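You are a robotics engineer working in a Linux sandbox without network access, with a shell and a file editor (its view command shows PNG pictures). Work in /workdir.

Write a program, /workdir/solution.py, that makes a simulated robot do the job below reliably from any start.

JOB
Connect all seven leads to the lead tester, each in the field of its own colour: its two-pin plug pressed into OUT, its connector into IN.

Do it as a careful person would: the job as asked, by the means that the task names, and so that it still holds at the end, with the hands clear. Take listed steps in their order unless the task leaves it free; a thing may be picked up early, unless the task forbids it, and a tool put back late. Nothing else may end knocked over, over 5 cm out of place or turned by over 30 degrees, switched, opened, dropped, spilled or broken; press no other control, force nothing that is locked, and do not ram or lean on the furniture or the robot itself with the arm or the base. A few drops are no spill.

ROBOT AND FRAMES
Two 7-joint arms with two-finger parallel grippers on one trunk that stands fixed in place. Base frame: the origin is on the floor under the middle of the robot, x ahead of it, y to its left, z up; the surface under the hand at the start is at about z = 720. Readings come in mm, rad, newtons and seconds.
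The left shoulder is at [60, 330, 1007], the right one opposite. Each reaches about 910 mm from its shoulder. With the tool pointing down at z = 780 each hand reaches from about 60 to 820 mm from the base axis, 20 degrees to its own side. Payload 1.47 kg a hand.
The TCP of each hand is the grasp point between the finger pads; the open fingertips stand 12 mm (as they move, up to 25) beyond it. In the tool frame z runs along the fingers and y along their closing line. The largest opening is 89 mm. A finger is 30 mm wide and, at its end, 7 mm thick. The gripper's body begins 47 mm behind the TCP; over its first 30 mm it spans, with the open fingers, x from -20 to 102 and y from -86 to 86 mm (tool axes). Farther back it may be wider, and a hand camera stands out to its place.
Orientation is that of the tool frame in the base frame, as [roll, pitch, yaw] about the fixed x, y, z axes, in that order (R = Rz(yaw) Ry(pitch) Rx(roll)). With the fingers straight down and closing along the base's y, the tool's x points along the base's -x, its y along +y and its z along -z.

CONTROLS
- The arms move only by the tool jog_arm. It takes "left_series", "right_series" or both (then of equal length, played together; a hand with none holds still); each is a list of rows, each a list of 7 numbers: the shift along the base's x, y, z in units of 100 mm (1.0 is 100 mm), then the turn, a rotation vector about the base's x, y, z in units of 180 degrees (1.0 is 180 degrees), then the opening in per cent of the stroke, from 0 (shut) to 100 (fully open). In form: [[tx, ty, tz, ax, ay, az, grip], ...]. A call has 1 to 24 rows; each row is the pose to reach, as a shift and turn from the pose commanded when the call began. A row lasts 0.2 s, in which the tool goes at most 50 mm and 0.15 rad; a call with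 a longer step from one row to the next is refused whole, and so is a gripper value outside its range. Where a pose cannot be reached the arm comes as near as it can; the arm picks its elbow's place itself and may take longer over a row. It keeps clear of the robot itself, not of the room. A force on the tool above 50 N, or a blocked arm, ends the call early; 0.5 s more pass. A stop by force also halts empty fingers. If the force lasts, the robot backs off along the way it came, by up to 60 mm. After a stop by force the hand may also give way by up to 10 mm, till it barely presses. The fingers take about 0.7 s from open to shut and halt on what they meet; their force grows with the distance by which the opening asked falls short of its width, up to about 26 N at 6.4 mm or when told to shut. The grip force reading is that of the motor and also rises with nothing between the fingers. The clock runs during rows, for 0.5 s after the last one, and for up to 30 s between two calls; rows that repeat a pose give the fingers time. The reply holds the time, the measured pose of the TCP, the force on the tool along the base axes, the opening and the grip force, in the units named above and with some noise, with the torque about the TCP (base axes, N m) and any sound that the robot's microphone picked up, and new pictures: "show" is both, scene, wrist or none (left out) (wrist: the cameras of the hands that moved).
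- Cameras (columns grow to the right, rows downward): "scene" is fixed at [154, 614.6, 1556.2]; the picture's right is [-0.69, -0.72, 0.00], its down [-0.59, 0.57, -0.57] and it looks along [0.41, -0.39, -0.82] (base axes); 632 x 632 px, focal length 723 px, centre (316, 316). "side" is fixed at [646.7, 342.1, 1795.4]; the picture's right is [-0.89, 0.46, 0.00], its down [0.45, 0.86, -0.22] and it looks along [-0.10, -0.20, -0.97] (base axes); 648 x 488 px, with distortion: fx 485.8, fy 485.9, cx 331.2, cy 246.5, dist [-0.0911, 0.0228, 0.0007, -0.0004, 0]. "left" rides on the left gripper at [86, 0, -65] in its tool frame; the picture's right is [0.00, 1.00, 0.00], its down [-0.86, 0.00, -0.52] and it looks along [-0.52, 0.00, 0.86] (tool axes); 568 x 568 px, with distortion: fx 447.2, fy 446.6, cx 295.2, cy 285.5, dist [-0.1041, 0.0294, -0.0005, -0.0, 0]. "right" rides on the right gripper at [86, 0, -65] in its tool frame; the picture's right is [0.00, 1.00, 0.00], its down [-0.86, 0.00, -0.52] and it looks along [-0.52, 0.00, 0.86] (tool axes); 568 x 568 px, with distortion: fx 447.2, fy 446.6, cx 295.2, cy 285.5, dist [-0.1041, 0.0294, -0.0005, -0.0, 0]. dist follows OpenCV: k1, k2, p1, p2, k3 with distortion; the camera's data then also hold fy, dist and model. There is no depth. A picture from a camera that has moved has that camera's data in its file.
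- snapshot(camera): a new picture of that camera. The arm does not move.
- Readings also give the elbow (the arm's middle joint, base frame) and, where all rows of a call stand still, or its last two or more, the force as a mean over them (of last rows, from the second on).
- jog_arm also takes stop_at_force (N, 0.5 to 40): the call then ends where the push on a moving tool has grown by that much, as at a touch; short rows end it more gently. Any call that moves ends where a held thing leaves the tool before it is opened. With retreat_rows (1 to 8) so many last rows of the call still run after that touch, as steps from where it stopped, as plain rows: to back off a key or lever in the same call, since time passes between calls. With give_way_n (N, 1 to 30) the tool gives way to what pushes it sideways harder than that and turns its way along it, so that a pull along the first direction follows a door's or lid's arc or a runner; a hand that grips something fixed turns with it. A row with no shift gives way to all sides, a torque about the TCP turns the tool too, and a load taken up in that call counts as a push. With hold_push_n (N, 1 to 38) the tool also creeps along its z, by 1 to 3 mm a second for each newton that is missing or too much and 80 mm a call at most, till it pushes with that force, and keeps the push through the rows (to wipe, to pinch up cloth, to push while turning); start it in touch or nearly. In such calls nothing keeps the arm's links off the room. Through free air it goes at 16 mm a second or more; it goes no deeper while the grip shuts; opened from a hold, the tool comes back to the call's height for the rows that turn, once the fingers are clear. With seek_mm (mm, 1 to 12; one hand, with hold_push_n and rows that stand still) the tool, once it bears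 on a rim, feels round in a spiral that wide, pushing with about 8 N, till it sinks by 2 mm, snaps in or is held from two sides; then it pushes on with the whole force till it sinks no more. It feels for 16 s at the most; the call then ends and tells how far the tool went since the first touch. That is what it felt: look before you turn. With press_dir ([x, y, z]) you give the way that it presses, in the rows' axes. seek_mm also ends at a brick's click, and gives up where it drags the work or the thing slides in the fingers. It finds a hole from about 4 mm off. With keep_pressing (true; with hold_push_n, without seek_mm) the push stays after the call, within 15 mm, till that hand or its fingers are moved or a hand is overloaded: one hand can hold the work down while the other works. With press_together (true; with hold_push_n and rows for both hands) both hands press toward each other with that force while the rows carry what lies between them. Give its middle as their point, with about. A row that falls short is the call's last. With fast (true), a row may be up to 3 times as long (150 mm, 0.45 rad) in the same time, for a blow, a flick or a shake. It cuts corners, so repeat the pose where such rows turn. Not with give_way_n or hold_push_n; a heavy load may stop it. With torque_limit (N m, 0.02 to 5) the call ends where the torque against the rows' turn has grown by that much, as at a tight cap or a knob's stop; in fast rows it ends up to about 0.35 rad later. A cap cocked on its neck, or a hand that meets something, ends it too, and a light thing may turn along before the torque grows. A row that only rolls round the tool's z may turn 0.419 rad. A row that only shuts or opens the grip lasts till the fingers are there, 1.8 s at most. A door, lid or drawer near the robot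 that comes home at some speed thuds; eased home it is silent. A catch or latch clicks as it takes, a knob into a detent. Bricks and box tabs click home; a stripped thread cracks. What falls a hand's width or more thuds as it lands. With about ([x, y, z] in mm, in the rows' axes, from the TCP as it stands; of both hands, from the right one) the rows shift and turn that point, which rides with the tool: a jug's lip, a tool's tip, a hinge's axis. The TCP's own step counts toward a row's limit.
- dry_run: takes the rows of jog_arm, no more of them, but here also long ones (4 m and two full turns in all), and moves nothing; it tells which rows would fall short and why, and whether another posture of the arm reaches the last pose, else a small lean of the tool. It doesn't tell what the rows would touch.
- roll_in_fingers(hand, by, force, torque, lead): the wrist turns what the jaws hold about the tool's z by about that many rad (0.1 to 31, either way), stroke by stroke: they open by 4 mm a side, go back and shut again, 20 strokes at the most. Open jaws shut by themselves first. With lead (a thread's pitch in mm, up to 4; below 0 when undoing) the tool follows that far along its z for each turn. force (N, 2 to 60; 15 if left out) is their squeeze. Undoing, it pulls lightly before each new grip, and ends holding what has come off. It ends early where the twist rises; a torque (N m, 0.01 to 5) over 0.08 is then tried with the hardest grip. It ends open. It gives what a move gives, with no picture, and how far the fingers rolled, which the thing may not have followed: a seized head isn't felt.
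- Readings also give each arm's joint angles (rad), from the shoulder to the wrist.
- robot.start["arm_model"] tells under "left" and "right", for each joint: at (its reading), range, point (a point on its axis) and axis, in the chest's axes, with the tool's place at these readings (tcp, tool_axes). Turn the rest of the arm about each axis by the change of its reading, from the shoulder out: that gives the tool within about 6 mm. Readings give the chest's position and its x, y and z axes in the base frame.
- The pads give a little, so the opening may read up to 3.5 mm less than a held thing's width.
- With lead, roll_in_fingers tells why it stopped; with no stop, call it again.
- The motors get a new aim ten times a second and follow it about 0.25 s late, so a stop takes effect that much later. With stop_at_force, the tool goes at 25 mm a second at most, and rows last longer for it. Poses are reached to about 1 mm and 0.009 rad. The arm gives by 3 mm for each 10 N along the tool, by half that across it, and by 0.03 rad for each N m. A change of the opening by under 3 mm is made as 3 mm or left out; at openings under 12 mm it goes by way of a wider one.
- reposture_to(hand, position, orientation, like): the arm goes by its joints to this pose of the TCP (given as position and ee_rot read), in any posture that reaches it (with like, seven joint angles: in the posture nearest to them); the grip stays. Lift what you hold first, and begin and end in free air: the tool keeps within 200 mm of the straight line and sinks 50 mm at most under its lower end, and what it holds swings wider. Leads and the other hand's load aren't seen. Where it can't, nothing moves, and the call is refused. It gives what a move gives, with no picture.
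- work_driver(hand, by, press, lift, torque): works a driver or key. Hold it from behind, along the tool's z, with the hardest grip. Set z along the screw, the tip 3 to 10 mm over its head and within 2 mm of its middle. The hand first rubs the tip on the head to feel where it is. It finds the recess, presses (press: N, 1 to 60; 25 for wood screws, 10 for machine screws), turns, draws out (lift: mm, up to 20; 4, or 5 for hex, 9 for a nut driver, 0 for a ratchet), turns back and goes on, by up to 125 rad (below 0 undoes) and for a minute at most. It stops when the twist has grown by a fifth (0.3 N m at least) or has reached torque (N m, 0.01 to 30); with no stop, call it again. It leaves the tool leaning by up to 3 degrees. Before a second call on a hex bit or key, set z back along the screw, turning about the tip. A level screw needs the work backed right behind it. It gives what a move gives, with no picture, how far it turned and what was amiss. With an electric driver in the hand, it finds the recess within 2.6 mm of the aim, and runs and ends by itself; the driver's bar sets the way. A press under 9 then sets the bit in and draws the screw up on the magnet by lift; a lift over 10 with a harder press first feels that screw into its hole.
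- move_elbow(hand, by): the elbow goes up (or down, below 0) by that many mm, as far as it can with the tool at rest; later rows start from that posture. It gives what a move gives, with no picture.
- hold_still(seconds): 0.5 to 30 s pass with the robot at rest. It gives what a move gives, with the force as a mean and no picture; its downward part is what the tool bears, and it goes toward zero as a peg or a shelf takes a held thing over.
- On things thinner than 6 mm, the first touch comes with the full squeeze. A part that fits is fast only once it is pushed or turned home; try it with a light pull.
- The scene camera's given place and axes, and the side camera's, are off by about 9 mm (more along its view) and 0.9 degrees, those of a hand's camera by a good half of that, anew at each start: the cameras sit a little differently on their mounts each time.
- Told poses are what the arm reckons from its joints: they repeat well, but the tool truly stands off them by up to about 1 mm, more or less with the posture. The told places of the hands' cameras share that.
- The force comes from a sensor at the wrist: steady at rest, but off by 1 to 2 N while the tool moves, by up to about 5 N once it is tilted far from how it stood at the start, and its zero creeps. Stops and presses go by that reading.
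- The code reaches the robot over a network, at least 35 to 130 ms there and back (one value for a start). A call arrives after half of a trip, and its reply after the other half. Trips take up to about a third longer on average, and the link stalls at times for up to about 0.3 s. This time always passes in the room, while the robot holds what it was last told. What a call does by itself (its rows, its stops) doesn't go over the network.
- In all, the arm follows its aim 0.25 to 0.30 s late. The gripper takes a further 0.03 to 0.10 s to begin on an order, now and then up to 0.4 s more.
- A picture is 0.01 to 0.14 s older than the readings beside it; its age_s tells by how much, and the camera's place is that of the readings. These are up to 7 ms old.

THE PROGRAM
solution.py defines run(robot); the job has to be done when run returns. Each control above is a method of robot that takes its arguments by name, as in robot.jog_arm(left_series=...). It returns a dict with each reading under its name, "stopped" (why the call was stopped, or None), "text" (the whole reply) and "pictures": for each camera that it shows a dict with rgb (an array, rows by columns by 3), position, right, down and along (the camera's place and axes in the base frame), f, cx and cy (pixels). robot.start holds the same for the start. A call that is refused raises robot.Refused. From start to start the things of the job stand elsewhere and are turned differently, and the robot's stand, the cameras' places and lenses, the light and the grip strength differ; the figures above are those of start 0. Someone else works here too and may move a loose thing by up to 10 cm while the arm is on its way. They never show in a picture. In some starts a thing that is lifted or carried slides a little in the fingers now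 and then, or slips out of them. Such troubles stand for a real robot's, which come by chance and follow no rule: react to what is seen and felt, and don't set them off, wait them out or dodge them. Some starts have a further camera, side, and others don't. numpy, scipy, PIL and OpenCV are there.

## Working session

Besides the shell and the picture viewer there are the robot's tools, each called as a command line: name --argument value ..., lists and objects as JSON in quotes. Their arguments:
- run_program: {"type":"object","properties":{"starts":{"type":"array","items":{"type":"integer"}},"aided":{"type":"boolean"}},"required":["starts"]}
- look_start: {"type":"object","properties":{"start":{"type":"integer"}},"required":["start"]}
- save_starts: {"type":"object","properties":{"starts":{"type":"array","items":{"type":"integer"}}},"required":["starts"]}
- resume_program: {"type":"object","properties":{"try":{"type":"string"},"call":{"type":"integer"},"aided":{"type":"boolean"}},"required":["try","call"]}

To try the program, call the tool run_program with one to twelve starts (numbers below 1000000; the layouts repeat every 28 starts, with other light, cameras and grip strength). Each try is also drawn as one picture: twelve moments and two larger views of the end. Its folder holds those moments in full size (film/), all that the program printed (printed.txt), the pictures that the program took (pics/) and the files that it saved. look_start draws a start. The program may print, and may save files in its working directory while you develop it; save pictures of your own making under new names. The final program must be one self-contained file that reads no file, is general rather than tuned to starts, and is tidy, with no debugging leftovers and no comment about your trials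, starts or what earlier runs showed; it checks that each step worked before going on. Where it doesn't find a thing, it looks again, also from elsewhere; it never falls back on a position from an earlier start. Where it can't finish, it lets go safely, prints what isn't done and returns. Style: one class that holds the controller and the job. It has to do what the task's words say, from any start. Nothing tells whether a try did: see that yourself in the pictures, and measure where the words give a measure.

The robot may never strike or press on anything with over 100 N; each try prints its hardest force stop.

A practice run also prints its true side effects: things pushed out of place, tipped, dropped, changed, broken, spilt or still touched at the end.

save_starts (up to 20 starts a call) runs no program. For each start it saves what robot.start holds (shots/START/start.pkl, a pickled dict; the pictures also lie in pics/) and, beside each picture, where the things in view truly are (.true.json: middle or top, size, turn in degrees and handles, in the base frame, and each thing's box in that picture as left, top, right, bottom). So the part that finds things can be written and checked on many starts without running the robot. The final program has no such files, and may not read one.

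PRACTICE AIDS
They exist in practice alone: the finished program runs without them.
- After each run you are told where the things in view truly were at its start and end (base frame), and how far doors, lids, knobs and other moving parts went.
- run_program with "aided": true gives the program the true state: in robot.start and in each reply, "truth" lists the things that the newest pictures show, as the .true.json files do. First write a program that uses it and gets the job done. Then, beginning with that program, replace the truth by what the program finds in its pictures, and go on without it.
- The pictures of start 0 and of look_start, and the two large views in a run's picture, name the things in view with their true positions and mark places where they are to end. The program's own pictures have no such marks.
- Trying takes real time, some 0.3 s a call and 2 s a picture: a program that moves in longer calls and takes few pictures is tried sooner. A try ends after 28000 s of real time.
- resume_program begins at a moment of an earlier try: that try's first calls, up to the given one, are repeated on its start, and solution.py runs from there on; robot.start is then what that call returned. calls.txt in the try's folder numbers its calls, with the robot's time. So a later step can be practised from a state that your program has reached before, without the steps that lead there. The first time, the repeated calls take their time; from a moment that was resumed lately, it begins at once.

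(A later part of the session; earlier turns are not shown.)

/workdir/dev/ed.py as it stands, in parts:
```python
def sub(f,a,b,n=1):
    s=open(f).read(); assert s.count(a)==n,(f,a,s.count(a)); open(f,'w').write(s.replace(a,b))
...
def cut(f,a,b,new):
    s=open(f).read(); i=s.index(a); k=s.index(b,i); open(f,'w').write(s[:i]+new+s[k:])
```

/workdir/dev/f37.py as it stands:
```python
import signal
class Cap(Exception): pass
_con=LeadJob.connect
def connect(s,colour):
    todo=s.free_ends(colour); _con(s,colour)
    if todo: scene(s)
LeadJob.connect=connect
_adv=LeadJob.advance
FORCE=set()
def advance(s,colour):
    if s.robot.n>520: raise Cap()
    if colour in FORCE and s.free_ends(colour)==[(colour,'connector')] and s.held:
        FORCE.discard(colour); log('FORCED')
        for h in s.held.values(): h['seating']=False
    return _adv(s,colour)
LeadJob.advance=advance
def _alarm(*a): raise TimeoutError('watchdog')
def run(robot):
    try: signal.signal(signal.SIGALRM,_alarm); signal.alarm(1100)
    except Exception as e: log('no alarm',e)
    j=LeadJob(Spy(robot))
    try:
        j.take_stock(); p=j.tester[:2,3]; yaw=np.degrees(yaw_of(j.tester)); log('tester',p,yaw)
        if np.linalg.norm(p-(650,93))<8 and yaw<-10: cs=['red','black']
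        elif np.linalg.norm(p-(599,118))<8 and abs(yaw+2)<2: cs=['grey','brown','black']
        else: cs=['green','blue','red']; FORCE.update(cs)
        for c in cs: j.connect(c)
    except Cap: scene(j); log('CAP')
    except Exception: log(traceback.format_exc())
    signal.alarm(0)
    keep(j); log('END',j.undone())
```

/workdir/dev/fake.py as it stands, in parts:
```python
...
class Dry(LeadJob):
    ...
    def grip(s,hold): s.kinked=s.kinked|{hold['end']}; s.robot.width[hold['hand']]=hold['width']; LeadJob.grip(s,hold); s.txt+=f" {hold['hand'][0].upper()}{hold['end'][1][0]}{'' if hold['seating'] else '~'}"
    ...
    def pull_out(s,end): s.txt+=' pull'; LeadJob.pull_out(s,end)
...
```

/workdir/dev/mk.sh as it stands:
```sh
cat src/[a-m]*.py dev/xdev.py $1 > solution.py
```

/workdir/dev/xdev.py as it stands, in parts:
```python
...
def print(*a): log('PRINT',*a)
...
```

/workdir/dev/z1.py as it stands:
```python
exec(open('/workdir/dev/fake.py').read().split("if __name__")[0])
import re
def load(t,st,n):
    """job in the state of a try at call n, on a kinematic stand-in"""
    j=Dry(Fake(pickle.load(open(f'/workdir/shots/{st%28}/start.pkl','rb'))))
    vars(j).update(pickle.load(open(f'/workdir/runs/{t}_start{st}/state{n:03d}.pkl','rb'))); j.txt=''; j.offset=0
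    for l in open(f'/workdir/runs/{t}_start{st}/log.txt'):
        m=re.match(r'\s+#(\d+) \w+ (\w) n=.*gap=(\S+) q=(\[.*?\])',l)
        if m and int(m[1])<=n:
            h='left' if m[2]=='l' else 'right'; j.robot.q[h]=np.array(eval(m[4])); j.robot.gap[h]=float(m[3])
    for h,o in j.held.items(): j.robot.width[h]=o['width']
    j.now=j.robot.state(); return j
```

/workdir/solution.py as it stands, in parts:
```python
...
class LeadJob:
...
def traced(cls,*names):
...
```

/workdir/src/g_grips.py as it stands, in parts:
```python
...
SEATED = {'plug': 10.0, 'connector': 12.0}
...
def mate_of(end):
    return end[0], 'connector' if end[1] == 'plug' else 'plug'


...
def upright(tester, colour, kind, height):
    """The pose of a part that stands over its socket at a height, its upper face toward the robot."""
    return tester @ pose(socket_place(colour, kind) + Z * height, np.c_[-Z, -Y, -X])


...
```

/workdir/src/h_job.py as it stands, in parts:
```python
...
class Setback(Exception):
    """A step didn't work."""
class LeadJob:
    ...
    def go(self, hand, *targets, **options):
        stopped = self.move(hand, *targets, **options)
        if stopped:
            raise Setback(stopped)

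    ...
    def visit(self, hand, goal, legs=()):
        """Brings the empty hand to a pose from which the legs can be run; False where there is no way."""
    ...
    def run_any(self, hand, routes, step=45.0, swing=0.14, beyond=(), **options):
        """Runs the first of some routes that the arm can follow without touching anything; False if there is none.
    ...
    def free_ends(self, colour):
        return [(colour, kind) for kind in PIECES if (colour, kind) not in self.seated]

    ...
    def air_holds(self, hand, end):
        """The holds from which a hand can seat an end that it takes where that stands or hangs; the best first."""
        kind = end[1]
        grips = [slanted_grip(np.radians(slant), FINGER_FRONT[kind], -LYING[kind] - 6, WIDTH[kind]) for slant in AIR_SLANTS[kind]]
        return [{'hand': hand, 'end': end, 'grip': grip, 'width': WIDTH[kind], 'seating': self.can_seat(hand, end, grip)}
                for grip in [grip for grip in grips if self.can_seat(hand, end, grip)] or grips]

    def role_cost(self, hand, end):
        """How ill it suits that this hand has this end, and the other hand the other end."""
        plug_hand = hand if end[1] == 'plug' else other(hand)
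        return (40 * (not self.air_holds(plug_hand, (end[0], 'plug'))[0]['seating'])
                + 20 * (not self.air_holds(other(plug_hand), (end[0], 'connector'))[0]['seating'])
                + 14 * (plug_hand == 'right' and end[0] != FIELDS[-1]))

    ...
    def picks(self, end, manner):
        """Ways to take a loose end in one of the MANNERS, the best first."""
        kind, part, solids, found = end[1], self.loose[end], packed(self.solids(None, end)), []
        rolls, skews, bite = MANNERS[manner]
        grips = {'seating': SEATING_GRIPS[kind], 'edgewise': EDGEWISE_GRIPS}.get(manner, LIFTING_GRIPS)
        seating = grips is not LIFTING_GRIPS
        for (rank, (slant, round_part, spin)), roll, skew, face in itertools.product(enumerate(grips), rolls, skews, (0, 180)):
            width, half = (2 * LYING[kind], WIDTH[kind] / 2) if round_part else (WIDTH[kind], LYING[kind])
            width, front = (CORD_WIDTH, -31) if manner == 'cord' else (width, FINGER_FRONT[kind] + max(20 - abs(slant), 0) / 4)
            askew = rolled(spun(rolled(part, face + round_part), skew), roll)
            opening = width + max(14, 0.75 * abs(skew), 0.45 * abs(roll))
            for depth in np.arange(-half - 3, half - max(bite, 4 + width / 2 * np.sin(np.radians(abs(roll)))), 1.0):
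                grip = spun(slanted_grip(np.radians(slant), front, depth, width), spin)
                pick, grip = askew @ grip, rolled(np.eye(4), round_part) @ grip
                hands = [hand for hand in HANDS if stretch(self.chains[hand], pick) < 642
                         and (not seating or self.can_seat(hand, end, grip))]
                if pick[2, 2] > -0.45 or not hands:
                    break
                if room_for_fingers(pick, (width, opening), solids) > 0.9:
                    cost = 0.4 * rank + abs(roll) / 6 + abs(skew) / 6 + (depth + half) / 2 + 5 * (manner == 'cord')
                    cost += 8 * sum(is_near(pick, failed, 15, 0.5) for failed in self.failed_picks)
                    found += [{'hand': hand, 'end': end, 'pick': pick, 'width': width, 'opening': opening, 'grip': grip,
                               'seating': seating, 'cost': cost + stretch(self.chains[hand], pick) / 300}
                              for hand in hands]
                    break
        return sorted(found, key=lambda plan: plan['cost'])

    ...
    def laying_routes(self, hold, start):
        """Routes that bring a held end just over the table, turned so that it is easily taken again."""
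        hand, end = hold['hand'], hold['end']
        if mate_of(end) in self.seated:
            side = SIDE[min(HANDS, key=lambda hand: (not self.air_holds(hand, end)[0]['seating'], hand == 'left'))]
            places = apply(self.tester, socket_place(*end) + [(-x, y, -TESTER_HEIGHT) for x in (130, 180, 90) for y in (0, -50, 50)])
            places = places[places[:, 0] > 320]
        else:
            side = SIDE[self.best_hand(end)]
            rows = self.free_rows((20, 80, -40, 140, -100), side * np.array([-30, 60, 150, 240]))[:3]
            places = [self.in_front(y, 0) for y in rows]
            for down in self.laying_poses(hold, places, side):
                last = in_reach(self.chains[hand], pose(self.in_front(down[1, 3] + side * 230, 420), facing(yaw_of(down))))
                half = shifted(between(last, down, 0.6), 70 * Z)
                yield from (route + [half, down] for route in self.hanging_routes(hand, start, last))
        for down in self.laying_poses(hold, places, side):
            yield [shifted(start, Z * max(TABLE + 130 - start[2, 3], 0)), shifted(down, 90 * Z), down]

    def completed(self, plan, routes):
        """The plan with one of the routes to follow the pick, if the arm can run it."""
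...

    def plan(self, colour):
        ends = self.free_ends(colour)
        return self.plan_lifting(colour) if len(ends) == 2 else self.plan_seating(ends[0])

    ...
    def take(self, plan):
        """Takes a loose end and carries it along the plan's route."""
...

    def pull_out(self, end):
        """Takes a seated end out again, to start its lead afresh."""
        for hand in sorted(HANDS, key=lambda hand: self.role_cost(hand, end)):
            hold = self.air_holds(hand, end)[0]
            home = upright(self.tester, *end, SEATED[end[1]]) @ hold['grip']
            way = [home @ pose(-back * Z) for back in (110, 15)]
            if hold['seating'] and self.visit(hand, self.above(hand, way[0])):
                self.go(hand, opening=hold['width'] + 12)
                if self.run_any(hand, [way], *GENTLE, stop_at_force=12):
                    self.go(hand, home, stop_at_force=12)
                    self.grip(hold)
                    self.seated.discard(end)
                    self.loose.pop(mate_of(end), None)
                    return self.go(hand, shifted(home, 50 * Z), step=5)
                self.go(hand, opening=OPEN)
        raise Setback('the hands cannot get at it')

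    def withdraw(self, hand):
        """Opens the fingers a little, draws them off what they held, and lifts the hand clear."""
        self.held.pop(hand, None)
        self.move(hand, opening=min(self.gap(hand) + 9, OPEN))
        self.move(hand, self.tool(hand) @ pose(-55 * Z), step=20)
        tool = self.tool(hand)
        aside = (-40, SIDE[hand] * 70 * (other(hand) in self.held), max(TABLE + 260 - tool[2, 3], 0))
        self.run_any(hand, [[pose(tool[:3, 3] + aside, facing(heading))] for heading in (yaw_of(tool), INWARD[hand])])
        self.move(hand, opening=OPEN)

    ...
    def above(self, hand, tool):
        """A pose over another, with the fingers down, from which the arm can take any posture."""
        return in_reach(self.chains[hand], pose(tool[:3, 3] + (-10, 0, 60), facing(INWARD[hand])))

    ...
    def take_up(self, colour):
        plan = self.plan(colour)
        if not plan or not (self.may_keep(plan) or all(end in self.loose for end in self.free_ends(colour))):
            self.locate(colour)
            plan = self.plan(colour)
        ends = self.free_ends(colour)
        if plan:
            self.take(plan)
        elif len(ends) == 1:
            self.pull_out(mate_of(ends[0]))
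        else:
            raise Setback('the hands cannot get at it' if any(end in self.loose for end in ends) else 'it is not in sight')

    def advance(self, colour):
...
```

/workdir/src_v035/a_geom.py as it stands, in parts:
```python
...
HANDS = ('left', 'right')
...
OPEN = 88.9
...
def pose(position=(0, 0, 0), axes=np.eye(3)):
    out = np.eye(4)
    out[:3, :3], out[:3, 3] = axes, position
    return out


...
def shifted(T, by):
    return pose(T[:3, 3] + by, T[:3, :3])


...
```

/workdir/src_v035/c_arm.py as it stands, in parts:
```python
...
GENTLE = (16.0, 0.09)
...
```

```bash
cd /workdir; cp -r src src_v037; cat dev/ed.py; cat > /tmp/e1.py <<'E'
exec(open('/workdir/dev/ed.py').read())
sub(J,"0.4 * rank + abs(roll) / 6 +","0.4 * rank + abs(roll) / 5 +")
cut(J,"    def pull_out(self, end):","    def withdraw(self, hand):",'''    def pull_out(self, end):
        """Takes a seated end out again, to start its lead afresh; False where no hand can."""
        for hand in sorted(HANDS, key=lambda hand: self.role_cost(hand, end)):
            for hold in self.air_holds(hand, end)[:3]:
                home = upright(self.tester, *end, SEATED[end[1]]) @ hold['grip']
                way = [home @ pose(-back * Z) for back in (110, 15)]
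                if hold['seating'] and self.visit(hand, self.above(hand, way[0])):
                    self.go(hand, opening=hold['width'] + 12)
                    if self.run_any(hand, [way], *GENTLE, stop_at_force=12):
                        self.go(hand, home, stop_at_force=12)
                        self.grip(hold)
                        self.seated.discard(end)
                        self.loose.pop(mate_of(end), None)
                        self.go(hand, shifted(home, 50 * Z), step=5)
                        return True
                    self.go(hand, opening=OPEN)
        return False

''')
sub(J,'''    def plan(self, colour):
''','''    def plan_turning(self, end):
        """A plan that just lifts a loose connector, whose plug is seated, to lay it down another way; or None."""
        plans = self.picks(end, 'body') + self.picks(end, 'corners') if end in self.loose and end[1] == 'connector' else []
        wholes = (self.completed(plan, [[shifted(plan['pick'], 70 * Z)]]) for plan in sorted(plans, key=lambda plan: plan['cost']))
        return next(filter(None, wholes), None)

    def plan(self, colour):
''')
sub(J,'''        if plan:
            self.take(plan)
        elif len(ends) == 1:
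            self.pull_out(mate_of(ends[0]))
        else:
            raise Setback('the hands cannot get at it' if any(end in self.loose for end in ends) else 'it is not in sight')
''','''        if not plan and len(ends) == 1:
            plan = self.plan_turning(ends[0])
            if (not plan or self.laid.count(ends[0]) % 4 == 3) and self.pull_out(mate_of(ends[0])):
                return
        if not plan:
            raise Setback('the hands cannot get at it' if any(end in self.loose for end in ends) else 'it is not in sight')
        self.take(plan)
''')
sub(J,"            places = places[places[:, 0] > 320]\n","            places = np.roll(places[places[:, 0] > 320], -self.laid.count(end), axis=0)\n")
E
python /tmp/e1.py; sed -i 's/def pull_out(s,end): s.txt+=. pull.; LeadJob.pull_out(s,end)/def pull_out(s,end): s.txt+=" pull"; return LeadJob.pull_out(s,end)/' dev/fake.py
cat > /tmp/t8.py <<'E'
exec(open('/workdir/dev/z1.py').read())
j=load('037',133,240); JOB=j; j.txt=''
print(j.pull_out(('black','plug')),j.txt,j.robot.trouble)
for st,n in ((133,240),(21,294)):
    j=load('037',st,n); JOB=j; j.txt=''; print(j.laid,j.loose.keys())
    j.connect('black'); print(j.txt,j.free_ends('black'),j.robot.trouble)
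E
timeout 500 python /tmp/t8.py
```

```text
def sub(f,a,b,n=1):
    s=open(f).read(); assert s.count(a)==n,(f,a,s.count(a)); open(f,'w').write(s.replace(a,b))
J='/workdir/src/h_job.py'; C='/workdir/src/c_arm.py'; G='/workdir/src/g_grips.py'; S='/workdir/src/e_see.py'; R='/workdir/src/f_room.py'; T='/workdir/src/b_tester.py'
def cut(f,a,b,new):
    s=open(f).read(); i=s.index(a); k=s.index(b,i); open(f,'w').write(s[:i]+new+s[k:])
True  pull Lp []
[('red', 'plug'), ('black', 'plug'), ('black', 'connector')] dict_keys([('grey', 'plug'), ('grey', 'connector'), ('green', 'plug'), ('green', 'connector'), ('brown', 'plug'), ('brown', 'connector'), ('blue', 'plug'), ('blue', 'connector'), ('white', 'plug'), ('white', 'connector'), ('black', 'connector')])
 loc Lc~ downL lay[491 227]-104 Lc [] []
[('red', 'plug'), ('black', 'plug'), ('black', 'connector'), ('black', 'connector')] dict_keys([('grey', 'plug'), ('grey', 'connector'), ('green', 'plug'), ('green', 'connector'), ('brown', 'plug'), ('brown', 'connector'), ('blue', 'plug'), ('blue', 'connector'), ('white', 'plug'), ('white', 'connector'), ('black', 'connector')])
 loc Lc [] []
```

```bash
cd /workdir; cat dev/trace.py; sed -e "s/cs=\['red','black'\]/cs=['black']/" dev/f37.py > dev/f38.py; python - <<'E'
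s=open('/workdir/dev/f38.py').read()
s=s.replace("def _alarm","""_ps=LeadJob.plan_seating
def plan_seating(s,end):
    if end[0] in TURN and s.laid.count(end)<2: return None
    return _ps(s,end)
LeadJob.plan_seating=plan_seating
TURN=set()
traced(LeadJob,'plan_turning')
def _alarm""")
s=s.replace("cs=['green','blue','red']; FORCE.update(cs)","cs=['green','blue','red']; FORCE.update(cs); TURN.update(cs)")
s=s.replace("cs=['black']","cs=['red','black']")
open('/workdir/dev/f38.py','w').write(s)
E
sh dev/mk.sh dev/f38.py; python -c "import ast;ast.parse(open('/workdir/solution.py').read())"
```

```text
traced(LeadJob,'locate','aim','press_in','advance','take_stock','inspect','see_hanging','present','gather','put_down','pull_out','let_go','plough','shift_grip','grip','catch','close_in','look_closely','line_up','come_abreast','plan_seating')

_fol=followed
def followed(views,tester):
    r=_fol(views,tester)
    if r is not tester: log('TESTER MOVED',P(tester),'->',P(r))
    return r
```

run_program --starts '[21,133,161,189,245,273,301,49,2,3,5,6]' --aided true

```text
start 21: the program ran to its end; ended at 536 s after 251 calls; force stops 0; side effects: none; picture: runs/038_start21/film.png
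truly, at the start (base frame, mm): black lead middle [721.0, -263.0, 723.0]; black lead plug middle [703.0, -153.0, 727.0], turned -4.0 degrees; black lead connector middle [755.0, -159.0, 727.0], turned -4.0 degrees; red lead middle [832.0, 440.0, 723.0]; red lead plug middle [801.0, 332.0, 727.0], turned 178.0 degrees; red lead connector middle [853.0, 331.0, 727.0], turned 178.0 degrees; white lead middle [560.0, -274.0, 723.0]; white lead plug middle [568.0, -163.0, 727.0], turned -17.0 degrees; white lead connector middle [617.0, -180.0, 727.0], turned -17.0 degrees; blue lead middle [511.0, 470.0, 723.0]; blue lead plug middle [521.0, 358.0, 727.0], turned -162.0 degrees; blue lead connector middle [570.0, 377.0, 727.0], turned -162.0 degrees; brown lead middle [776.0, 26.0, 723.0]; brown lead plug middle [798.0, 136.0, 727.0], turned -24.0 degrees; brown lead connector middle [844.0, 113.0, 727.0], turned -24.0 degrees; green lead middle [715.0, 477.0, 723.0]
truly, at the end (base frame, mm): black lead middle [665.0, 189.0, 808.0]; black lead plug middle [685.0, 232.0, 785.0], turned 76.0 degrees; black lead connector middle [630.0, 246.0, 787.0], turned -106.0 degrees; red lead middle [624.0, 218.0, 810.0]; red lead plug middle [673.0, 185.0, 785.0], turned 76.0 degrees; red lead connector middle [618.0, 199.0, 787.0], turned 75.0 degrees; white lead middle [559.0, -274.0, 723.0]; white lead plug middle [568.0, -163.0, 727.0], turned -17.0 degrees; white lead connector middle [617.0, -181.0, 727.0], turned -18.0 degrees; blue lead middle [511.0, 470.0, 723.0]; blue lead plug middle [521.0, 358.0, 727.0], turned -162.0 degrees; blue lead connector middle [570.0, 377.0, 727.0], turned -162.0 degrees; brown lead middle [776.0, 26.0, 723.0]; brown lead plug middle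 [798.0, 136.0, 727.0], turned -24.0 degrees; brown lead connector middle [844.0, 113.0, 727.0], turned -24.0 degrees; green lead middle [715.0, 477.0, 723.0]

start 133: the program ran to its end; ended at 497 s after 232 calls; force stops 0; side effects: none; picture: runs/038_start133/film.png
truly, at the start (base frame, mm): black lead middle [721.0, -263.0, 723.0]; black lead plug middle [703.0, -153.0, 727.0], turned -4.0 degrees; black lead connector middle [755.0, -159.0, 727.0], turned -4.0 degrees; red lead middle [832.0, 440.0, 723.0]; red lead plug middle [801.0, 332.0, 727.0], turned 178.0 degrees; red lead connector middle [853.0, 331.0, 727.0], turned 178.0 degrees; white lead middle [560.0, -274.0, 723.0]; white lead plug middle [568.0, -163.0, 727.0], turned -17.0 degrees; white lead connector middle [617.0, -180.0, 727.0], turned -17.0 degrees; blue lead middle [511.0, 470.0, 723.0]; blue lead plug middle [521.0, 358.0, 727.0], turned -162.0 degrees; blue lead connector middle [570.0, 377.0, 727.0], turned -162.0 degrees; brown lead middle [776.0, 26.0, 723.0]; brown lead plug middle [798.0, 136.0, 727.0], turned -24.0 degrees; brown lead connector middle [844.0, 113.0, 727.0], turned -24.0 degrees; green lead middle [715.0, 477.0, 723.0]
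truly, at the end (base frame, mm): black lead middle [658.0, 186.0, 818.0]; black lead plug middle [685.0, 232.0, 785.0], turned 76.0 degrees; black lead connector middle [631.0, 246.0, 787.0], turned -105.0 degrees; red lead middle [618.0, 192.0, 805.0]; red lead plug middle [673.0, 185.0, 785.0], turned 76.0 degrees; red lead connector middle [619.0, 199.0, 787.0], turned 75.0 degrees; white lead middle [556.0, -274.0, 723.0]; white lead plug middle [568.0, -163.0, 727.0], turned -17.0 degrees; white lead connector middle [616.0, -182.0, 727.0], turned -20.0 degrees; blue lead middle [511.0, 470.0, 723.0]; blue lead plug middle [521.0, 358.0, 727.0], turned -162.0 degrees; blue lead connector middle [570.0, 377.0, 727.0], turned -162.0 degrees; brown lead middle [776.0, 26.0, 723.0]; brown lead plug middle [798.0, 136.0, 727.0], turned -24.0 degrees; brown lead connector middle [844.0, 113.0, 727.0], turned -24.0 degrees; green lead middle [715.0, 477.0, 723.0]

start 161: the program ran to its end; ended at 511 s after 231 calls; force stops 0; side effects: none; picture: runs/038_start161/film.png
truly, at the start (base frame, mm): black lead middle [721.0, -263.0, 723.0]; black lead plug middle [703.0, -153.0, 727.0], turned -4.0 degrees; black lead connector middle [755.0, -158.0, 727.0], turned -4.0 degrees; red lead middle [832.0, 440.0, 723.0]; red lead plug middle [801.0, 332.0, 727.0], turned 178.0 degrees; red lead connector middle [853.0, 332.0, 727.0], turned 178.0 degrees; white lead middle [560.0, -274.0, 723.0]; white lead plug middle [568.0, -163.0, 727.0], turned -17.0 degrees; white lead connector middle [617.0, -180.0, 727.0], turned -17.0 degrees; blue lead middle [511.0, 470.0, 723.0]; blue lead plug middle [521.0, 359.0, 727.0], turned -162.0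 degrees; blue lead connector middle [569.0, 377.0, 727.0], turned -162.0 degrees; brown lead middle [776.0, 27.0, 723.0]; brown lead plug middle [798.0, 136.0, 727.0], turned -24.0 degrees; brown lead connector middle [844.0, 113.0, 727.0], turned -24.0 degrees; green lead middle [715.0, 477.0, 723.0]
truly, at the end (base frame, mm): black lead middle [658.0, 186.0, 819.0]; black lead plug middle [685.0, 232.0, 785.0], turned 76.0 degrees; black lead connector middle [631.0, 246.0, 787.0], turned -105.0 degrees; red lead middle [619.0, 193.0, 805.0]; red lead plug middle [673.0, 186.0, 785.0], turned 76.0 degrees; red lead connector middle [619.0, 199.0, 787.0], turned 74.0 degrees; white lead middle [559.0, -274.0, 723.0]; white lead plug middle [568.0, -163.0, 727.0], turned -17.0 degrees; white lead connector middle [617.0, -180.0, 727.0], turned -18.0 degrees; blue lead middle [511.0, 470.0, 723.0]; blue lead plug middle [521.0, 359.0, 727.0], turned -162.0 degrees; blue lead connector middle [569.0, 377.0, 727.0], turned -162.0 degrees; brown lead middle [776.0, 27.0, 723.0]; brown lead plug middle [798.0, 136.0, 727.0], turned -24.0 degrees; brown lead connector middle [844.0, 113.0, 727.0], turned -24.0 degrees; green lead middle [714.0, 478.0, 723.0]

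start 189: the program ran to its end; ended at 480 s after 228 calls; force stops 0; side effects: none; picture: runs/038_start189/film.png
truly, at the start (base frame, mm): black lead middle [721.0, -263.0, 723.0]; black lead plug middle [703.0, -153.0, 727.0], turned -4.0 degrees; black lead connector middle [755.0, -158.0, 727.0], turned -4.0 degrees; red lead middle [832.0, 440.0, 723.0]; red lead plug middle [801.0, 332.0, 727.0], turned 178.0 degrees; red lead connector middle [853.0, 332.0, 727.0], turned 178.0 degrees; white lead middle [560.0, -274.0, 723.0]; white lead plug middle [568.0, -163.0, 727.0], turned -17.0 degrees; white lead connector middle [617.0, -180.0, 727.0], turned -17.0 degrees; blue lead middle [511.0, 470.0, 723.0]; blue lead plug middle [521.0, 359.0, 727.0], turned -162.0 degrees; blue lead connector middle [569.0, 377.0, 727.0], turned -162.0 degrees; brown lead middle [776.0, 27.0, 723.0]; brown lead plug middle [798.0, 136.0, 727.0], turned -24.0 degrees; brown lead connector middle [844.0, 113.0, 727.0], turned -24.0 degrees; green lead middle [715.0, 477.0, 723.0]
truly, at the end (base frame, mm): black lead middle [662.0, 186.0, 811.0]; black lead plug middle [685.0, 232.0, 785.0], turned 76.0 degrees; black lead connector middle [631.0, 246.0, 787.0], turned -105.0 degrees; red lead middle [617.0, 188.0, 804.0]; red lead plug middle [673.0, 186.0, 785.0], turned 76.0 degrees; red lead connector middle [619.0, 199.0, 787.0], turned 75.0 degrees; white lead middle [557.0, -274.0, 723.0]; white lead plug middle [568.0, -163.0, 727.0], turned -17.0 degrees; white lead connector middle [617.0, -181.0, 727.0], turned -19.0 degrees; blue lead middle [511.0, 470.0, 723.0]; blue lead plug middle [521.0, 359.0, 727.0], turned -162.0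 degrees; blue lead connector middle [569.0, 377.0, 727.0], turned -162.0 degrees; brown lead middle [776.0, 27.0, 723.0]; brown lead plug middle [798.0, 136.0, 727.0], turned -24.0 degrees; brown lead connector middle [844.0, 113.0, 727.0], turned -24.0 degrees; green lead middle [715.0, 477.0, 723.0]

start 245: the program ran to its end; ended at 933 s after 439 calls; force stops 0; side effects: none; picture: runs/038_start245/film.png
truly, at the start (base frame, mm): black lead middle [721.0, -263.0, 723.0]; black lead plug middle [703.0, -153.0, 727.0], turned -4.0 degrees; black lead connector middle [755.0, -158.0, 727.0], turned -4.0 degrees; red lead middle [832.0, 440.0, 723.0]; red lead plug middle [801.0, 332.0, 727.0], turned 178.0 degrees; red lead connector middle [853.0, 332.0, 727.0], turned 178.0 degrees; white lead middle [560.0, -274.0, 723.0]; white lead plug middle [568.0, -163.0, 727.0], turned -17.0 degrees; white lead connector middle [617.0, -180.0, 727.0], turned -17.0 degrees; blue lead middle [511.0, 470.0, 723.0]; blue lead plug middle [521.0, 359.0, 727.0], turned -162.0 degrees; blue lead connector middle [569.0, 377.0, 727.0], turned -162.0 degrees; brown lead middle [776.0, 27.0, 723.0]; brown lead plug middle [798.0, 136.0, 727.0], turned -24.0 degrees; brown lead connector middle [844.0, 113.0, 727.0], turned -24.0 degrees; green lead middle [715.0, 477.0, 723.0]
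truly, at the end (base frame, mm): black lead middle [662.0, 192.0, 809.0]; black lead plug middle [685.0, 232.0, 785.0], turned 76.0 degrees; black lead connector middle [630.0, 246.0, 787.0], turned -105.0 degrees; red lead middle [623.0, 183.0, 805.0]; red lead plug middle [673.0, 186.0, 785.0], turned 76.0 degrees; red lead connector middle [619.0, 199.0, 788.0], turned 76.0 degrees; white lead middle [552.0, -274.0, 723.0]; white lead plug middle [568.0, -163.0, 727.0], turned -17.0 degrees; white lead connector middle [615.0, -184.0, 727.0], turned -23.0 degrees; blue lead middle [510.0, 470.0, 723.0]; blue lead plug middle [521.0, 359.0, 727.0], turned -161.0 degrees; blue lead connector middle [569.0, 377.0, 727.0], turned -162.0 degrees; brown lead middle [776.0, 27.0, 723.0]; brown lead plug middle [798.0, 136.0, 727.0], turned -24.0 degrees; brown lead connector middle [844.0, 113.0, 727.0], turned -24.0 degrees; green lead middle [715.0, 477.0, 723.0]

start 273: the program ran to its end; ended at 449 s after 208 calls; force stops 0; side effects: none; picture: runs/038_start273/film.png
truly, at the start (base frame, mm): black lead middle [721.0, -263.0, 723.0]; black lead plug middle [703.0, -153.0, 727.0], turned -4.0 degrees; black lead connector middle [755.0, -158.0, 727.0], turned -4.0 degrees; red lead middle [832.0, 440.0, 723.0]; red lead plug middle [801.0, 332.0, 727.0], turned 178.0 degrees; red lead connector middle [853.0, 332.0, 727.0], turned 178.0 degrees; white lead middle [560.0, -274.0, 723.0]; white lead plug middle [568.0, -163.0, 727.0], turned -17.0 degrees; white lead connector middle [617.0, -180.0, 727.0], turned -17.0 degrees; blue lead middle [511.0, 470.0, 723.0]; blue lead plug middle [521.0, 359.0, 727.0], turned -162.0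 degrees; blue lead connector middle [569.0, 377.0, 727.0], turned -162.0 degrees; brown lead middle [776.0, 27.0, 723.0]; brown lead plug middle [798.0, 136.0, 727.0], turned -24.0 degrees; brown lead connector middle [844.0, 113.0, 727.0], turned -24.0 degrees; green lead middle [715.0, 477.0, 723.0]
truly, at the end (base frame, mm): black lead middle [657.0, 187.0, 812.0]; black lead plug middle [685.0, 232.0, 785.0], turned 76.0 degrees; black lead connector middle [631.0, 246.0, 787.0], turned -105.0 degrees; red lead middle [620.0, 189.0, 804.0]; red lead plug middle [673.0, 185.0, 785.0], turned 76.0 degrees; red lead connector middle [619.0, 199.0, 787.0], turned 75.0 degrees; white lead middle [559.0, -274.0, 723.0]; white lead plug middle [568.0, -163.0, 727.0], turned -17.0 degrees; white lead connector middle [617.0, -180.0, 727.0], turned -17.0 degrees; blue lead middle [511.0, 470.0, 723.0]; blue lead plug middle [521.0, 359.0, 727.0], turned -162.0 degrees; blue lead connector middle [569.0, 377.0, 727.0], turned -162.0 degrees; brown lead middle [776.0, 27.0, 723.0]; brown lead plug middle [798.0, 136.0, 727.0], turned -24.0 degrees; brown lead connector middle [844.0, 113.0, 727.0], turned -24.0 degrees; green lead middle [715.0, 477.0, 723.0]

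start 301: the program ran to its end; ended at 463 s after 207 calls; force stops 0; side effects: none; picture: runs/038_start301/film.png
truly, at the start (base frame, mm): black lead middle [721.0, -263.0, 723.0]; black lead plug middle [703.0, -153.0, 727.0], turned -4.0 degrees; black lead connector middle [755.0, -158.0, 727.0], turned -4.0 degrees; red lead middle [832.0, 440.0, 723.0]; red lead plug middle [801.0, 332.0, 727.0], turned 178.0 degrees; red lead connector middle [853.0, 332.0, 727.0], turned 178.0 degrees; white lead middle [560.0, -274.0, 723.0]; white lead plug middle [568.0, -163.0, 727.0], turned -17.0 degrees; white lead connector middle [617.0, -180.0, 727.0], turned -17.0 degrees; blue lead middle [511.0, 470.0, 723.0]; blue lead plug middle [521.0, 359.0, 727.0], turned -162.0 degrees; blue lead connector middle [569.0, 377.0, 727.0], turned -162.0 degrees; brown lead middle [776.0, 27.0, 723.0]; brown lead plug middle [798.0, 136.0, 727.0], turned -24.0 degrees; brown lead connector middle [844.0, 113.0, 727.0], turned -24.0 degrees; green lead middle [715.0, 477.0, 723.0]
truly, at the end (base frame, mm): black lead middle [640.0, 196.0, 806.0]; black lead plug middle [685.0, 232.0, 785.0], turned 76.0 degrees; black lead connector middle [631.0, 246.0, 787.0], turned -105.0 degrees; red lead middle [627.0, 175.0, 805.0]; red lead plug middle [673.0, 185.0, 785.0], turned 76.0 degrees; red lead connector middle [618.0, 199.0, 788.0], turned 76.0 degrees; white lead middle [554.0, -274.0, 723.0]; white lead plug middle [568.0, -163.0, 727.0], turned -17.0 degrees; white lead connector middle [616.0, -183.0, 727.0], turned -22.0 degrees; blue lead middle [511.0, 470.0, 723.0]; blue lead plug middle [521.0, 359.0, 727.0], turned -162.0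 degrees; blue lead connector middle [569.0, 377.0, 727.0], turned -162.0 degrees; brown lead middle [776.0, 27.0, 723.0]; brown lead plug middle [798.0, 136.0, 727.0], turned -24.0 degrees; brown lead connector middle [844.0, 113.0, 727.0], turned -24.0 degrees; green lead middle [714.0, 477.0, 723.0]

start 49: the program ran to its end; ended at 525 s after 248 calls; force stops 0; side effects: none; picture: runs/038_start49/film.png
truly, at the start (base frame, mm): black lead middle [721.0, -263.0, 723.0]; black lead plug middle [703.0, -153.0, 727.0], turned -4.0 degrees; black lead connector middle [755.0, -158.0, 727.0], turned -4.0 degrees; red lead middle [832.0, 440.0, 723.0]; red lead plug middle [801.0, 332.0, 727.0], turned 178.0 degrees; red lead connector middle [853.0, 332.0, 727.0], turned 178.0 degrees; white lead middle [560.0, -274.0, 723.0]; white lead plug middle [568.0, -163.0, 727.0], turned -17.0 degrees; white lead connector middle [617.0, -180.0, 727.0], turned -17.0 degrees; blue lead middle [511.0, 470.0, 723.0]; blue lead plug middle [521.0, 359.0, 727.0], turned -162.0 degrees; blue lead connector middle [569.0, 377.0, 727.0], turned -162.0 degrees; brown lead middle [776.0, 27.0, 723.0]; brown lead plug middle [798.0, 136.0, 727.0], turned -24.0 degrees; brown lead connector middle [844.0, 113.0, 727.0], turned -24.0 degrees; green lead middle [715.0, 477.0, 723.0]
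truly, at the end (base frame, mm): black lead middle [656.0, 187.0, 817.0]; black lead plug middle [685.0, 232.0, 785.0], turned 76.0 degrees; black lead connector middle [631.0, 247.0, 787.0], turned -105.0 degrees; red lead middle [613.0, 170.0, 805.0]; red lead plug middle [673.0, 185.0, 785.0], turned 76.0 degrees; red lead connector middle [618.0, 200.0, 787.0], turned 75.0 degrees; white lead middle [559.0, -274.0, 723.0]; white lead plug middle [568.0, -163.0, 727.0], turned -17.0 degrees; white lead connector middle [617.0, -180.0, 727.0], turned -17.0 degrees; blue lead middle [511.0, 470.0, 723.0]; blue lead plug middle [521.0, 359.0, 727.0], turned -162.0 degrees; blue lead connector middle [569.0, 377.0, 727.0], turned -162.0 degrees; brown lead middle [776.0, 27.0, 723.0]; brown lead plug middle [798.0, 136.0, 727.0], turned -24.0 degrees; brown lead connector middle [844.0, 113.0, 727.0], turned -24.0 degrees; green lead middle [715.0, 477.0, 723.0]

start 2: the program ran to its end; ended at 848 s after 428 calls; force stops 0; side effects: none; picture: runs/038_start2/film.png
truly, at the start (base frame, mm): black lead middle [632.0, -274.0, 724.0]; black lead plug middle [604.0, -165.0, 727.0], turned 0.0 degrees; black lead connector middle [659.0, -168.0, 728.0], turned 2.0 degrees; red lead middle [808.0, 397.0, 723.0]; red lead plug middle [766.0, 292.0, 727.0], turned 172.0 degrees; red lead connector middle [818.0, 287.0, 727.0], turned 172.0 degrees; white lead middle [551.0, -256.0, 723.0]; white lead plug middle [498.0, -158.0, 727.0], turned 15.0 degrees; white lead connector middle [549.0, -146.0, 727.0], turned 15.0 degrees; blue lead middle [557.0, 473.0, 723.0]; blue lead plug middle [496.0, 379.0, 727.0], turned 161.0 degrees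; blue lead connector middle [546.0, 363.0, 727.0], turned 161.0 degrees; brown lead middle [789.0, 23.0, 723.0]; brown lead plug middle [745.0, 126.0, 727.0], turned 10.0 degrees; brown lead connector middle [797.0, 133.0, 727.0], turned 10.0 degrees; green lead middle [676.0, 407.0, 723.0]
truly, at the end (base frame, mm): black lead middle [632.0, -274.0, 724.0]; black lead plug middle [604.0, -165.0, 727.0], turned 0.0 degrees; black lead connector middle [659.0, -168.0, 728.0], turned 2.0 degrees; red lead middle [506.0, 184.0, 809.0]; red lead plug middle [559.0, 183.0, 785.0], turned 89.0 degrees; red lead connector middle [503.0, 184.0, 787.0], turned 87.0 degrees; white lead middle [551.0, -256.0, 723.0]; white lead plug middle [498.0, -158.0, 727.0], turned 15.0 degrees; white lead connector middle [549.0, -146.0, 727.0], turned 15.0 degrees; blue lead middle [502.0, 89.0, 809.0]; blue lead plug middle [557.0, 87.0, 785.0], turned 89.0 degrees; blue lead connector middle [501.0, 88.0, 787.0], turned 87.0 degrees; brown lead middle [789.0, 23.0, 723.0]; brown lead plug middle [745.0, 126.0, 727.0], turned 10.0 degrees; brown lead connector middle [797.0, 133.0, 727.0], turned 10.0 degrees; green lead middle [503.0, -8.0, 808.0]

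start 3: the program ran to its end; ended at 833 s after 401 calls; force stops 0; side effects: none; picture: runs/038_start3/film.png
truly, at the start (base frame, mm): black lead middle [680.0, -324.0, 723.0]; black lead plug middle [654.0, -215.0, 727.0], turned 0.0 degrees; black lead connector middle [706.0, -217.0, 727.0], turned 0.0 degrees; red lead middle [878.0, 385.0, 723.0]; red lead plug middle [830.0, 283.0, 727.0], turned 168.0 degrees; red lead connector middle [881.0, 274.0, 727.0], turned 168.0 degrees; white lead middle [488.0, -241.0, 723.0]; white lead plug middle [493.0, -129.0, 727.0], turned -16.0 degrees; white lead connector middle [543.0, -146.0, 727.0], turned -16.0 degrees; blue lead middle [530.0, 419.0, 723.0]; blue lead plug middle [502.0, 311.0, 727.0], turned 178.0 degrees; blue lead connector middle [554.0, 312.0, 727.0], turned 178.0 degrees; brown lead middle [750.0, 73.0, 723.0]; brown lead plug middle [753.0, 185.0, 727.0], turned -15.0 degrees; brown lead connector middle [803.0, 170.0, 727.0], turned -15.0 degrees; green lead middle [736.0, 374.0, 723.0]
truly, at the end (base frame, mm): black lead middle [680.0, -324.0, 723.0]; black lead plug middle [654.0, -215.0, 727.0], turned 0.0 degrees; black lead connector middle [706.0, -217.0, 727.0], turned 0.0 degrees; red lead middle [617.0, 132.0, 809.0]; red lead plug middle [671.0, 132.0, 785.0], turned 89.0 degrees; red lead connector middle [615.0, 133.0, 787.0], turned 88.0 degrees; white lead middle [488.0, -241.0, 723.0]; white lead plug middle [494.0, -129.0, 727.0], turned -16.0 degrees; white lead connector middle [543.0, -146.0, 727.0], turned -16.0 degrees; blue lead middle [614.0, 37.0, 809.0]; blue lead plug middle [669.0, 35.0, 785.0], turned 89.0 degrees; blue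 lead connector middle [613.0, 36.0, 787.0], turned 89.0 degrees; brown lead middle [750.0, 73.0, 723.0]; brown lead plug middle [753.0, 185.0, 727.0], turned -15.0 degrees; brown lead connector middle [803.0, 170.0, 727.0], turned -15.0 degrees; green lead middle [612.0, -60.0, 808.0]

start 5: the program ran to its end; ended at 855 s after 430 calls; force stops 0; side effects: none; picture: runs/038_start5/film.png
truly, at the start (base frame, mm): black lead middle [782.0, -166.0, 723.0]; black lead plug middle [718.0, -74.0, 727.0], turned 22.0 degrees; black lead connector middle [767.0, -57.0, 727.0], turned 22.0 degrees; red lead middle [773.0, 397.0, 723.0]; red lead plug middle [724.0, 295.0, 727.0], turned 168.0 degrees; red lead connector middle [776.0, 286.0, 727.0], turned 168.0 degrees; white lead middle [375.0, -267.0, 723.0]; white lead plug middle [389.0, -156.0, 727.0], turned -20.0 degrees; white lead connector middle [437.0, -175.0, 727.0], turned -20.0 degrees; blue lead middle [519.0, 461.0, 723.0]; blue lead plug middle [499.0, 351.0, 727.0], turned -177.0 degrees; blue lead connector middle [551.0, 356.0, 727.0], turned -177.0 degrees; brown lead middle [817.0, 18.0, 723.0]; brown lead plug middle [740.0, 100.0, 727.0], turned 30.0 degrees; brown lead connector middle [786.0, 124.0, 727.0], turned 30.0 degrees; green lead middle [612.0, 488.0, 723.0]
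truly, at the end (base frame, mm): black lead middle [782.0, -166.0, 723.0]; black lead plug middle [718.0, -74.0, 727.0], turned 22.0 degrees; black lead connector middle [767.0, -57.0, 727.0], turned 22.0 degrees; red lead middle [569.0, 192.0, 811.0]; red lead plug middle [616.0, 170.0, 785.0], turned 75.0 degrees; red lead connector middle [562.0, 185.0, 787.0], turned 73.0 degrees; white lead middle [375.0, -267.0, 723.0]; white lead plug middle [389.0, -156.0, 727.0], turned -20.0 degrees; white lead connector middle [437.0, -175.0, 727.0], turned -20.0 degrees; blue lead middle [548.0, 114.0, 811.0]; blue lead plug middle [591.0, 77.0, 785.0], turned 75.0 degrees; blue lead connector middle [537.0, 92.0, 787.0], turned 74.0 degrees; brown lead middle [817.0, 18.0, 723.0]; brown lead plug middle [740.0, 100.0, 727.0], turned 30.0 degrees; brown lead connector middle [786.0, 124.0, 727.0], turned 30.0 degrees; green lead middle [530.0, 23.0, 812.0]

start 6: the program ran to its end; ended at 930 s after 430 calls; force stops 1, the hardest at 50 N; side effects: none; picture: runs/038_start6/film.png
truly, at the start (base frame, mm): black lead middle [725.0, -159.0, 723.0]; black lead plug middle [701.0, -50.0, 727.0], turned -1.0 degrees; black lead connector middle [755.0, -54.0, 728.0], turned -1.0 degrees; red lead middle [796.0, 343.0, 723.0]; red lead plug middle [807.0, 231.0, 727.0], turned -161.0 degrees; red lead connector middle [855.0, 250.0, 727.0], turned -161.0 degrees; white lead middle [399.0, -165.0, 723.0]; white lead plug middle [401.0, -54.0, 727.0], turned -14.0 degrees; white lead connector middle [451.0, -68.0, 727.0], turned -14.0 degrees; blue lead middle [504.0, 373.0, 723.0]; blue lead plug middle [426.0, 293.0, 727.0], turned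 149.0 degrees; blue lead connector middle [471.0, 268.0, 727.0], turned 149.0 degrees; brown lead middle [765.0, 43.0, 723.0]; brown lead plug middle [739.0, 152.0, 727.0], turned 0.0 degrees; brown lead connector middle [791.0, 149.0, 727.0], turned 0.0 degrees; green lead middle [712.0, 370.0, 723.0]
truly, at the end (base frame, mm): black lead middle [603.0, 226.0, 864.0]; black lead plug middle [605.0, 261.0, 785.0], turned 88.0 degrees; black lead connector middle [549.0, 264.0, 787.0], turned 87.0 degrees; red lead middle [796.0, 343.0, 723.0]; red lead plug middle [807.0, 231.0, 727.0], turned -161.0 degrees; red lead connector middle [855.0, 250.0, 727.0], turned -161.0 degrees; white lead middle [400.0, -165.0, 723.0]; white lead plug middle [401.0, -54.0, 727.0], turned -16.0 degrees; white lead connector middle [462.0, -70.0, 727.0], turned -19.0 degrees; blue lead middle [504.0, 373.0, 723.0]; blue lead plug middle [426.0, 293.0, 727.0], turned 149.0 degrees; blue lead connector middle [471.0, 268.0, 727.0], turned 149.0 degrees; brown lead middle [600.0, 33.0, 839.0]; brown lead plug middle [598.0, 70.0, 785.0], turned 88.0 degrees; brown lead connector middle [542.0, 72.0, 787.0], turned 87.0 degrees; green lead middle [712.0, 370.0, 723.0]
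```

```bash
cd /workdir; W=700 python dev/sum.py 038 | sed 's/ END.*//'; grep -n "50 N\|stops so far: 1" runs/038_start6/log.txt | head -3 | cut -c1-400
```

```text
038_start2 sim 848 real 612 427 calls  | green@40 Lp ^p+ downR loc Lc~ downL Rc+ | blue@158 Lp ^p+ downR loc Lc~ downL Rc+ | red@286 Lp~ Lp ^+ downR loc Lc~ downL Rc+

038_start3 sim 833 real 599 400 calls  | green@37 Lp ^p+ downR loc Rc~ downR Rc+ | blue@150 Lp ^p+ downR loc Lc~ downL Rc+ | red@267 Lp~ Lp ^+ downR loc Lc~ downL Rc+

038_start5 sim 855 real 650 429 calls  | green@38 Lp ^p+ downR loc Lc~ downL Rc <nosnap 144> plough+ | blue@162 Lp ^p+ downR loc Lc~ downL Rc <nosnap 272> plough+ | red@290 Lp~ Lp ^p+ downR loc Lc~ downL Rc+

038_start6 sim 930 real 729 429 calls  | grey@39 Rc ^+ <nosnap 92> plough <nosnap 106> shift plough <nosnap 123> plough <nosnap 134> [136:it does not go in] downR Rc downR loc PULL <218 pop stops so> ^p+ <nosnap 274> plough+ | brown@292 Lp~ Lp ^++ | black@368 Rc ^++

038_start21 sim 536 real 438 250 calls  | red@40 Lp~ Lp ^+ <nosnap 116> plough+ | black@134 Rp~ Lp ^+ downR Lct <nosnap 228> plough+

038_start49 sim 525 real 421 247 calls  | red@36 Lp~ loc Rc ^++ | black@130 Rp~ Lp ^+ downR Lct <nosnap 224> plough+

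038_start133 sim 497 real 392 231 calls  | red@40 Lp~ Lp ^p++ | black@135 Rp~ Lp ^ TESTER@196+ downR Lct TESTER@225+

038_start161 sim 511 real 396 230 calls  | red@38 Lp~ Lp ^p++ | black@134 Rp~ Lp ^+ downR Lct+

038_start189 sim 480 real 366 227 calls  | red@36 Lp~ Lp ^p++ | black@125 Rp~ Lp ^+ downR Lct+

038_start245 sim 933 real 706 438 calls  | red@37 Lp~ Lp ^++ | black@110 Rp~ Lp ^+ downR Lct <nosnap 202> plough <nosnap 216> plough <nosnap 229> plough <nosnap 240> [242:it does not go in] downL <248 thud> Lct downL loc PULL <294 pop> ^p [337:the fingers have not got it] ^p+ downR Lct+

038_start273 sim 449 real 362 207 calls  | red@36 Lp~ Lp ^++ | black@109 Rp~ Lp ^+ downR Lct+

038_start301 sim 463 real 356 206 calls  | red@39 Lp~ Lp ^++ | black@105 Rp~ Lp ^+ downR Lct+

130:    #110 jog r n=22 t=236 real=2.4/225 p=[518.9, -20.7, 803.6] F=[-0.8, -0.6, 1.6] gap=21.2 q=[0.998, 0.405, -0.344, 2.183, -1.658, 0.38, -0.84] stops so far: 1, the hardest at 50 N stopped in row 13 (right hand): the force on the tool passed its limit at 50 N (the readings are from after the stop); the commanded pose is now the measured one
131:    #111 jog r n=3 t=237 real=1.1/226 p=[519.2, -20.1, 826.7] F=[-0.3, 0.0, 0.0] gap=21.2 q=[0.995, 0.342, -0.34, 2.203, -1.58, 0.389, -0.944] stops so far: 1, the hardest at 50 N
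135:    #113 jog r n=11 t=244 real=6.8/236 p=[507.3, 50.5, 834.0] F=[-0.2, -0.2, 0.1] gap=21.2 q=[1.04, 0.414, -0.243, 2.073, -1.358, 0.494, -1.072] stops so far: 1, the hardest at 50 N
```

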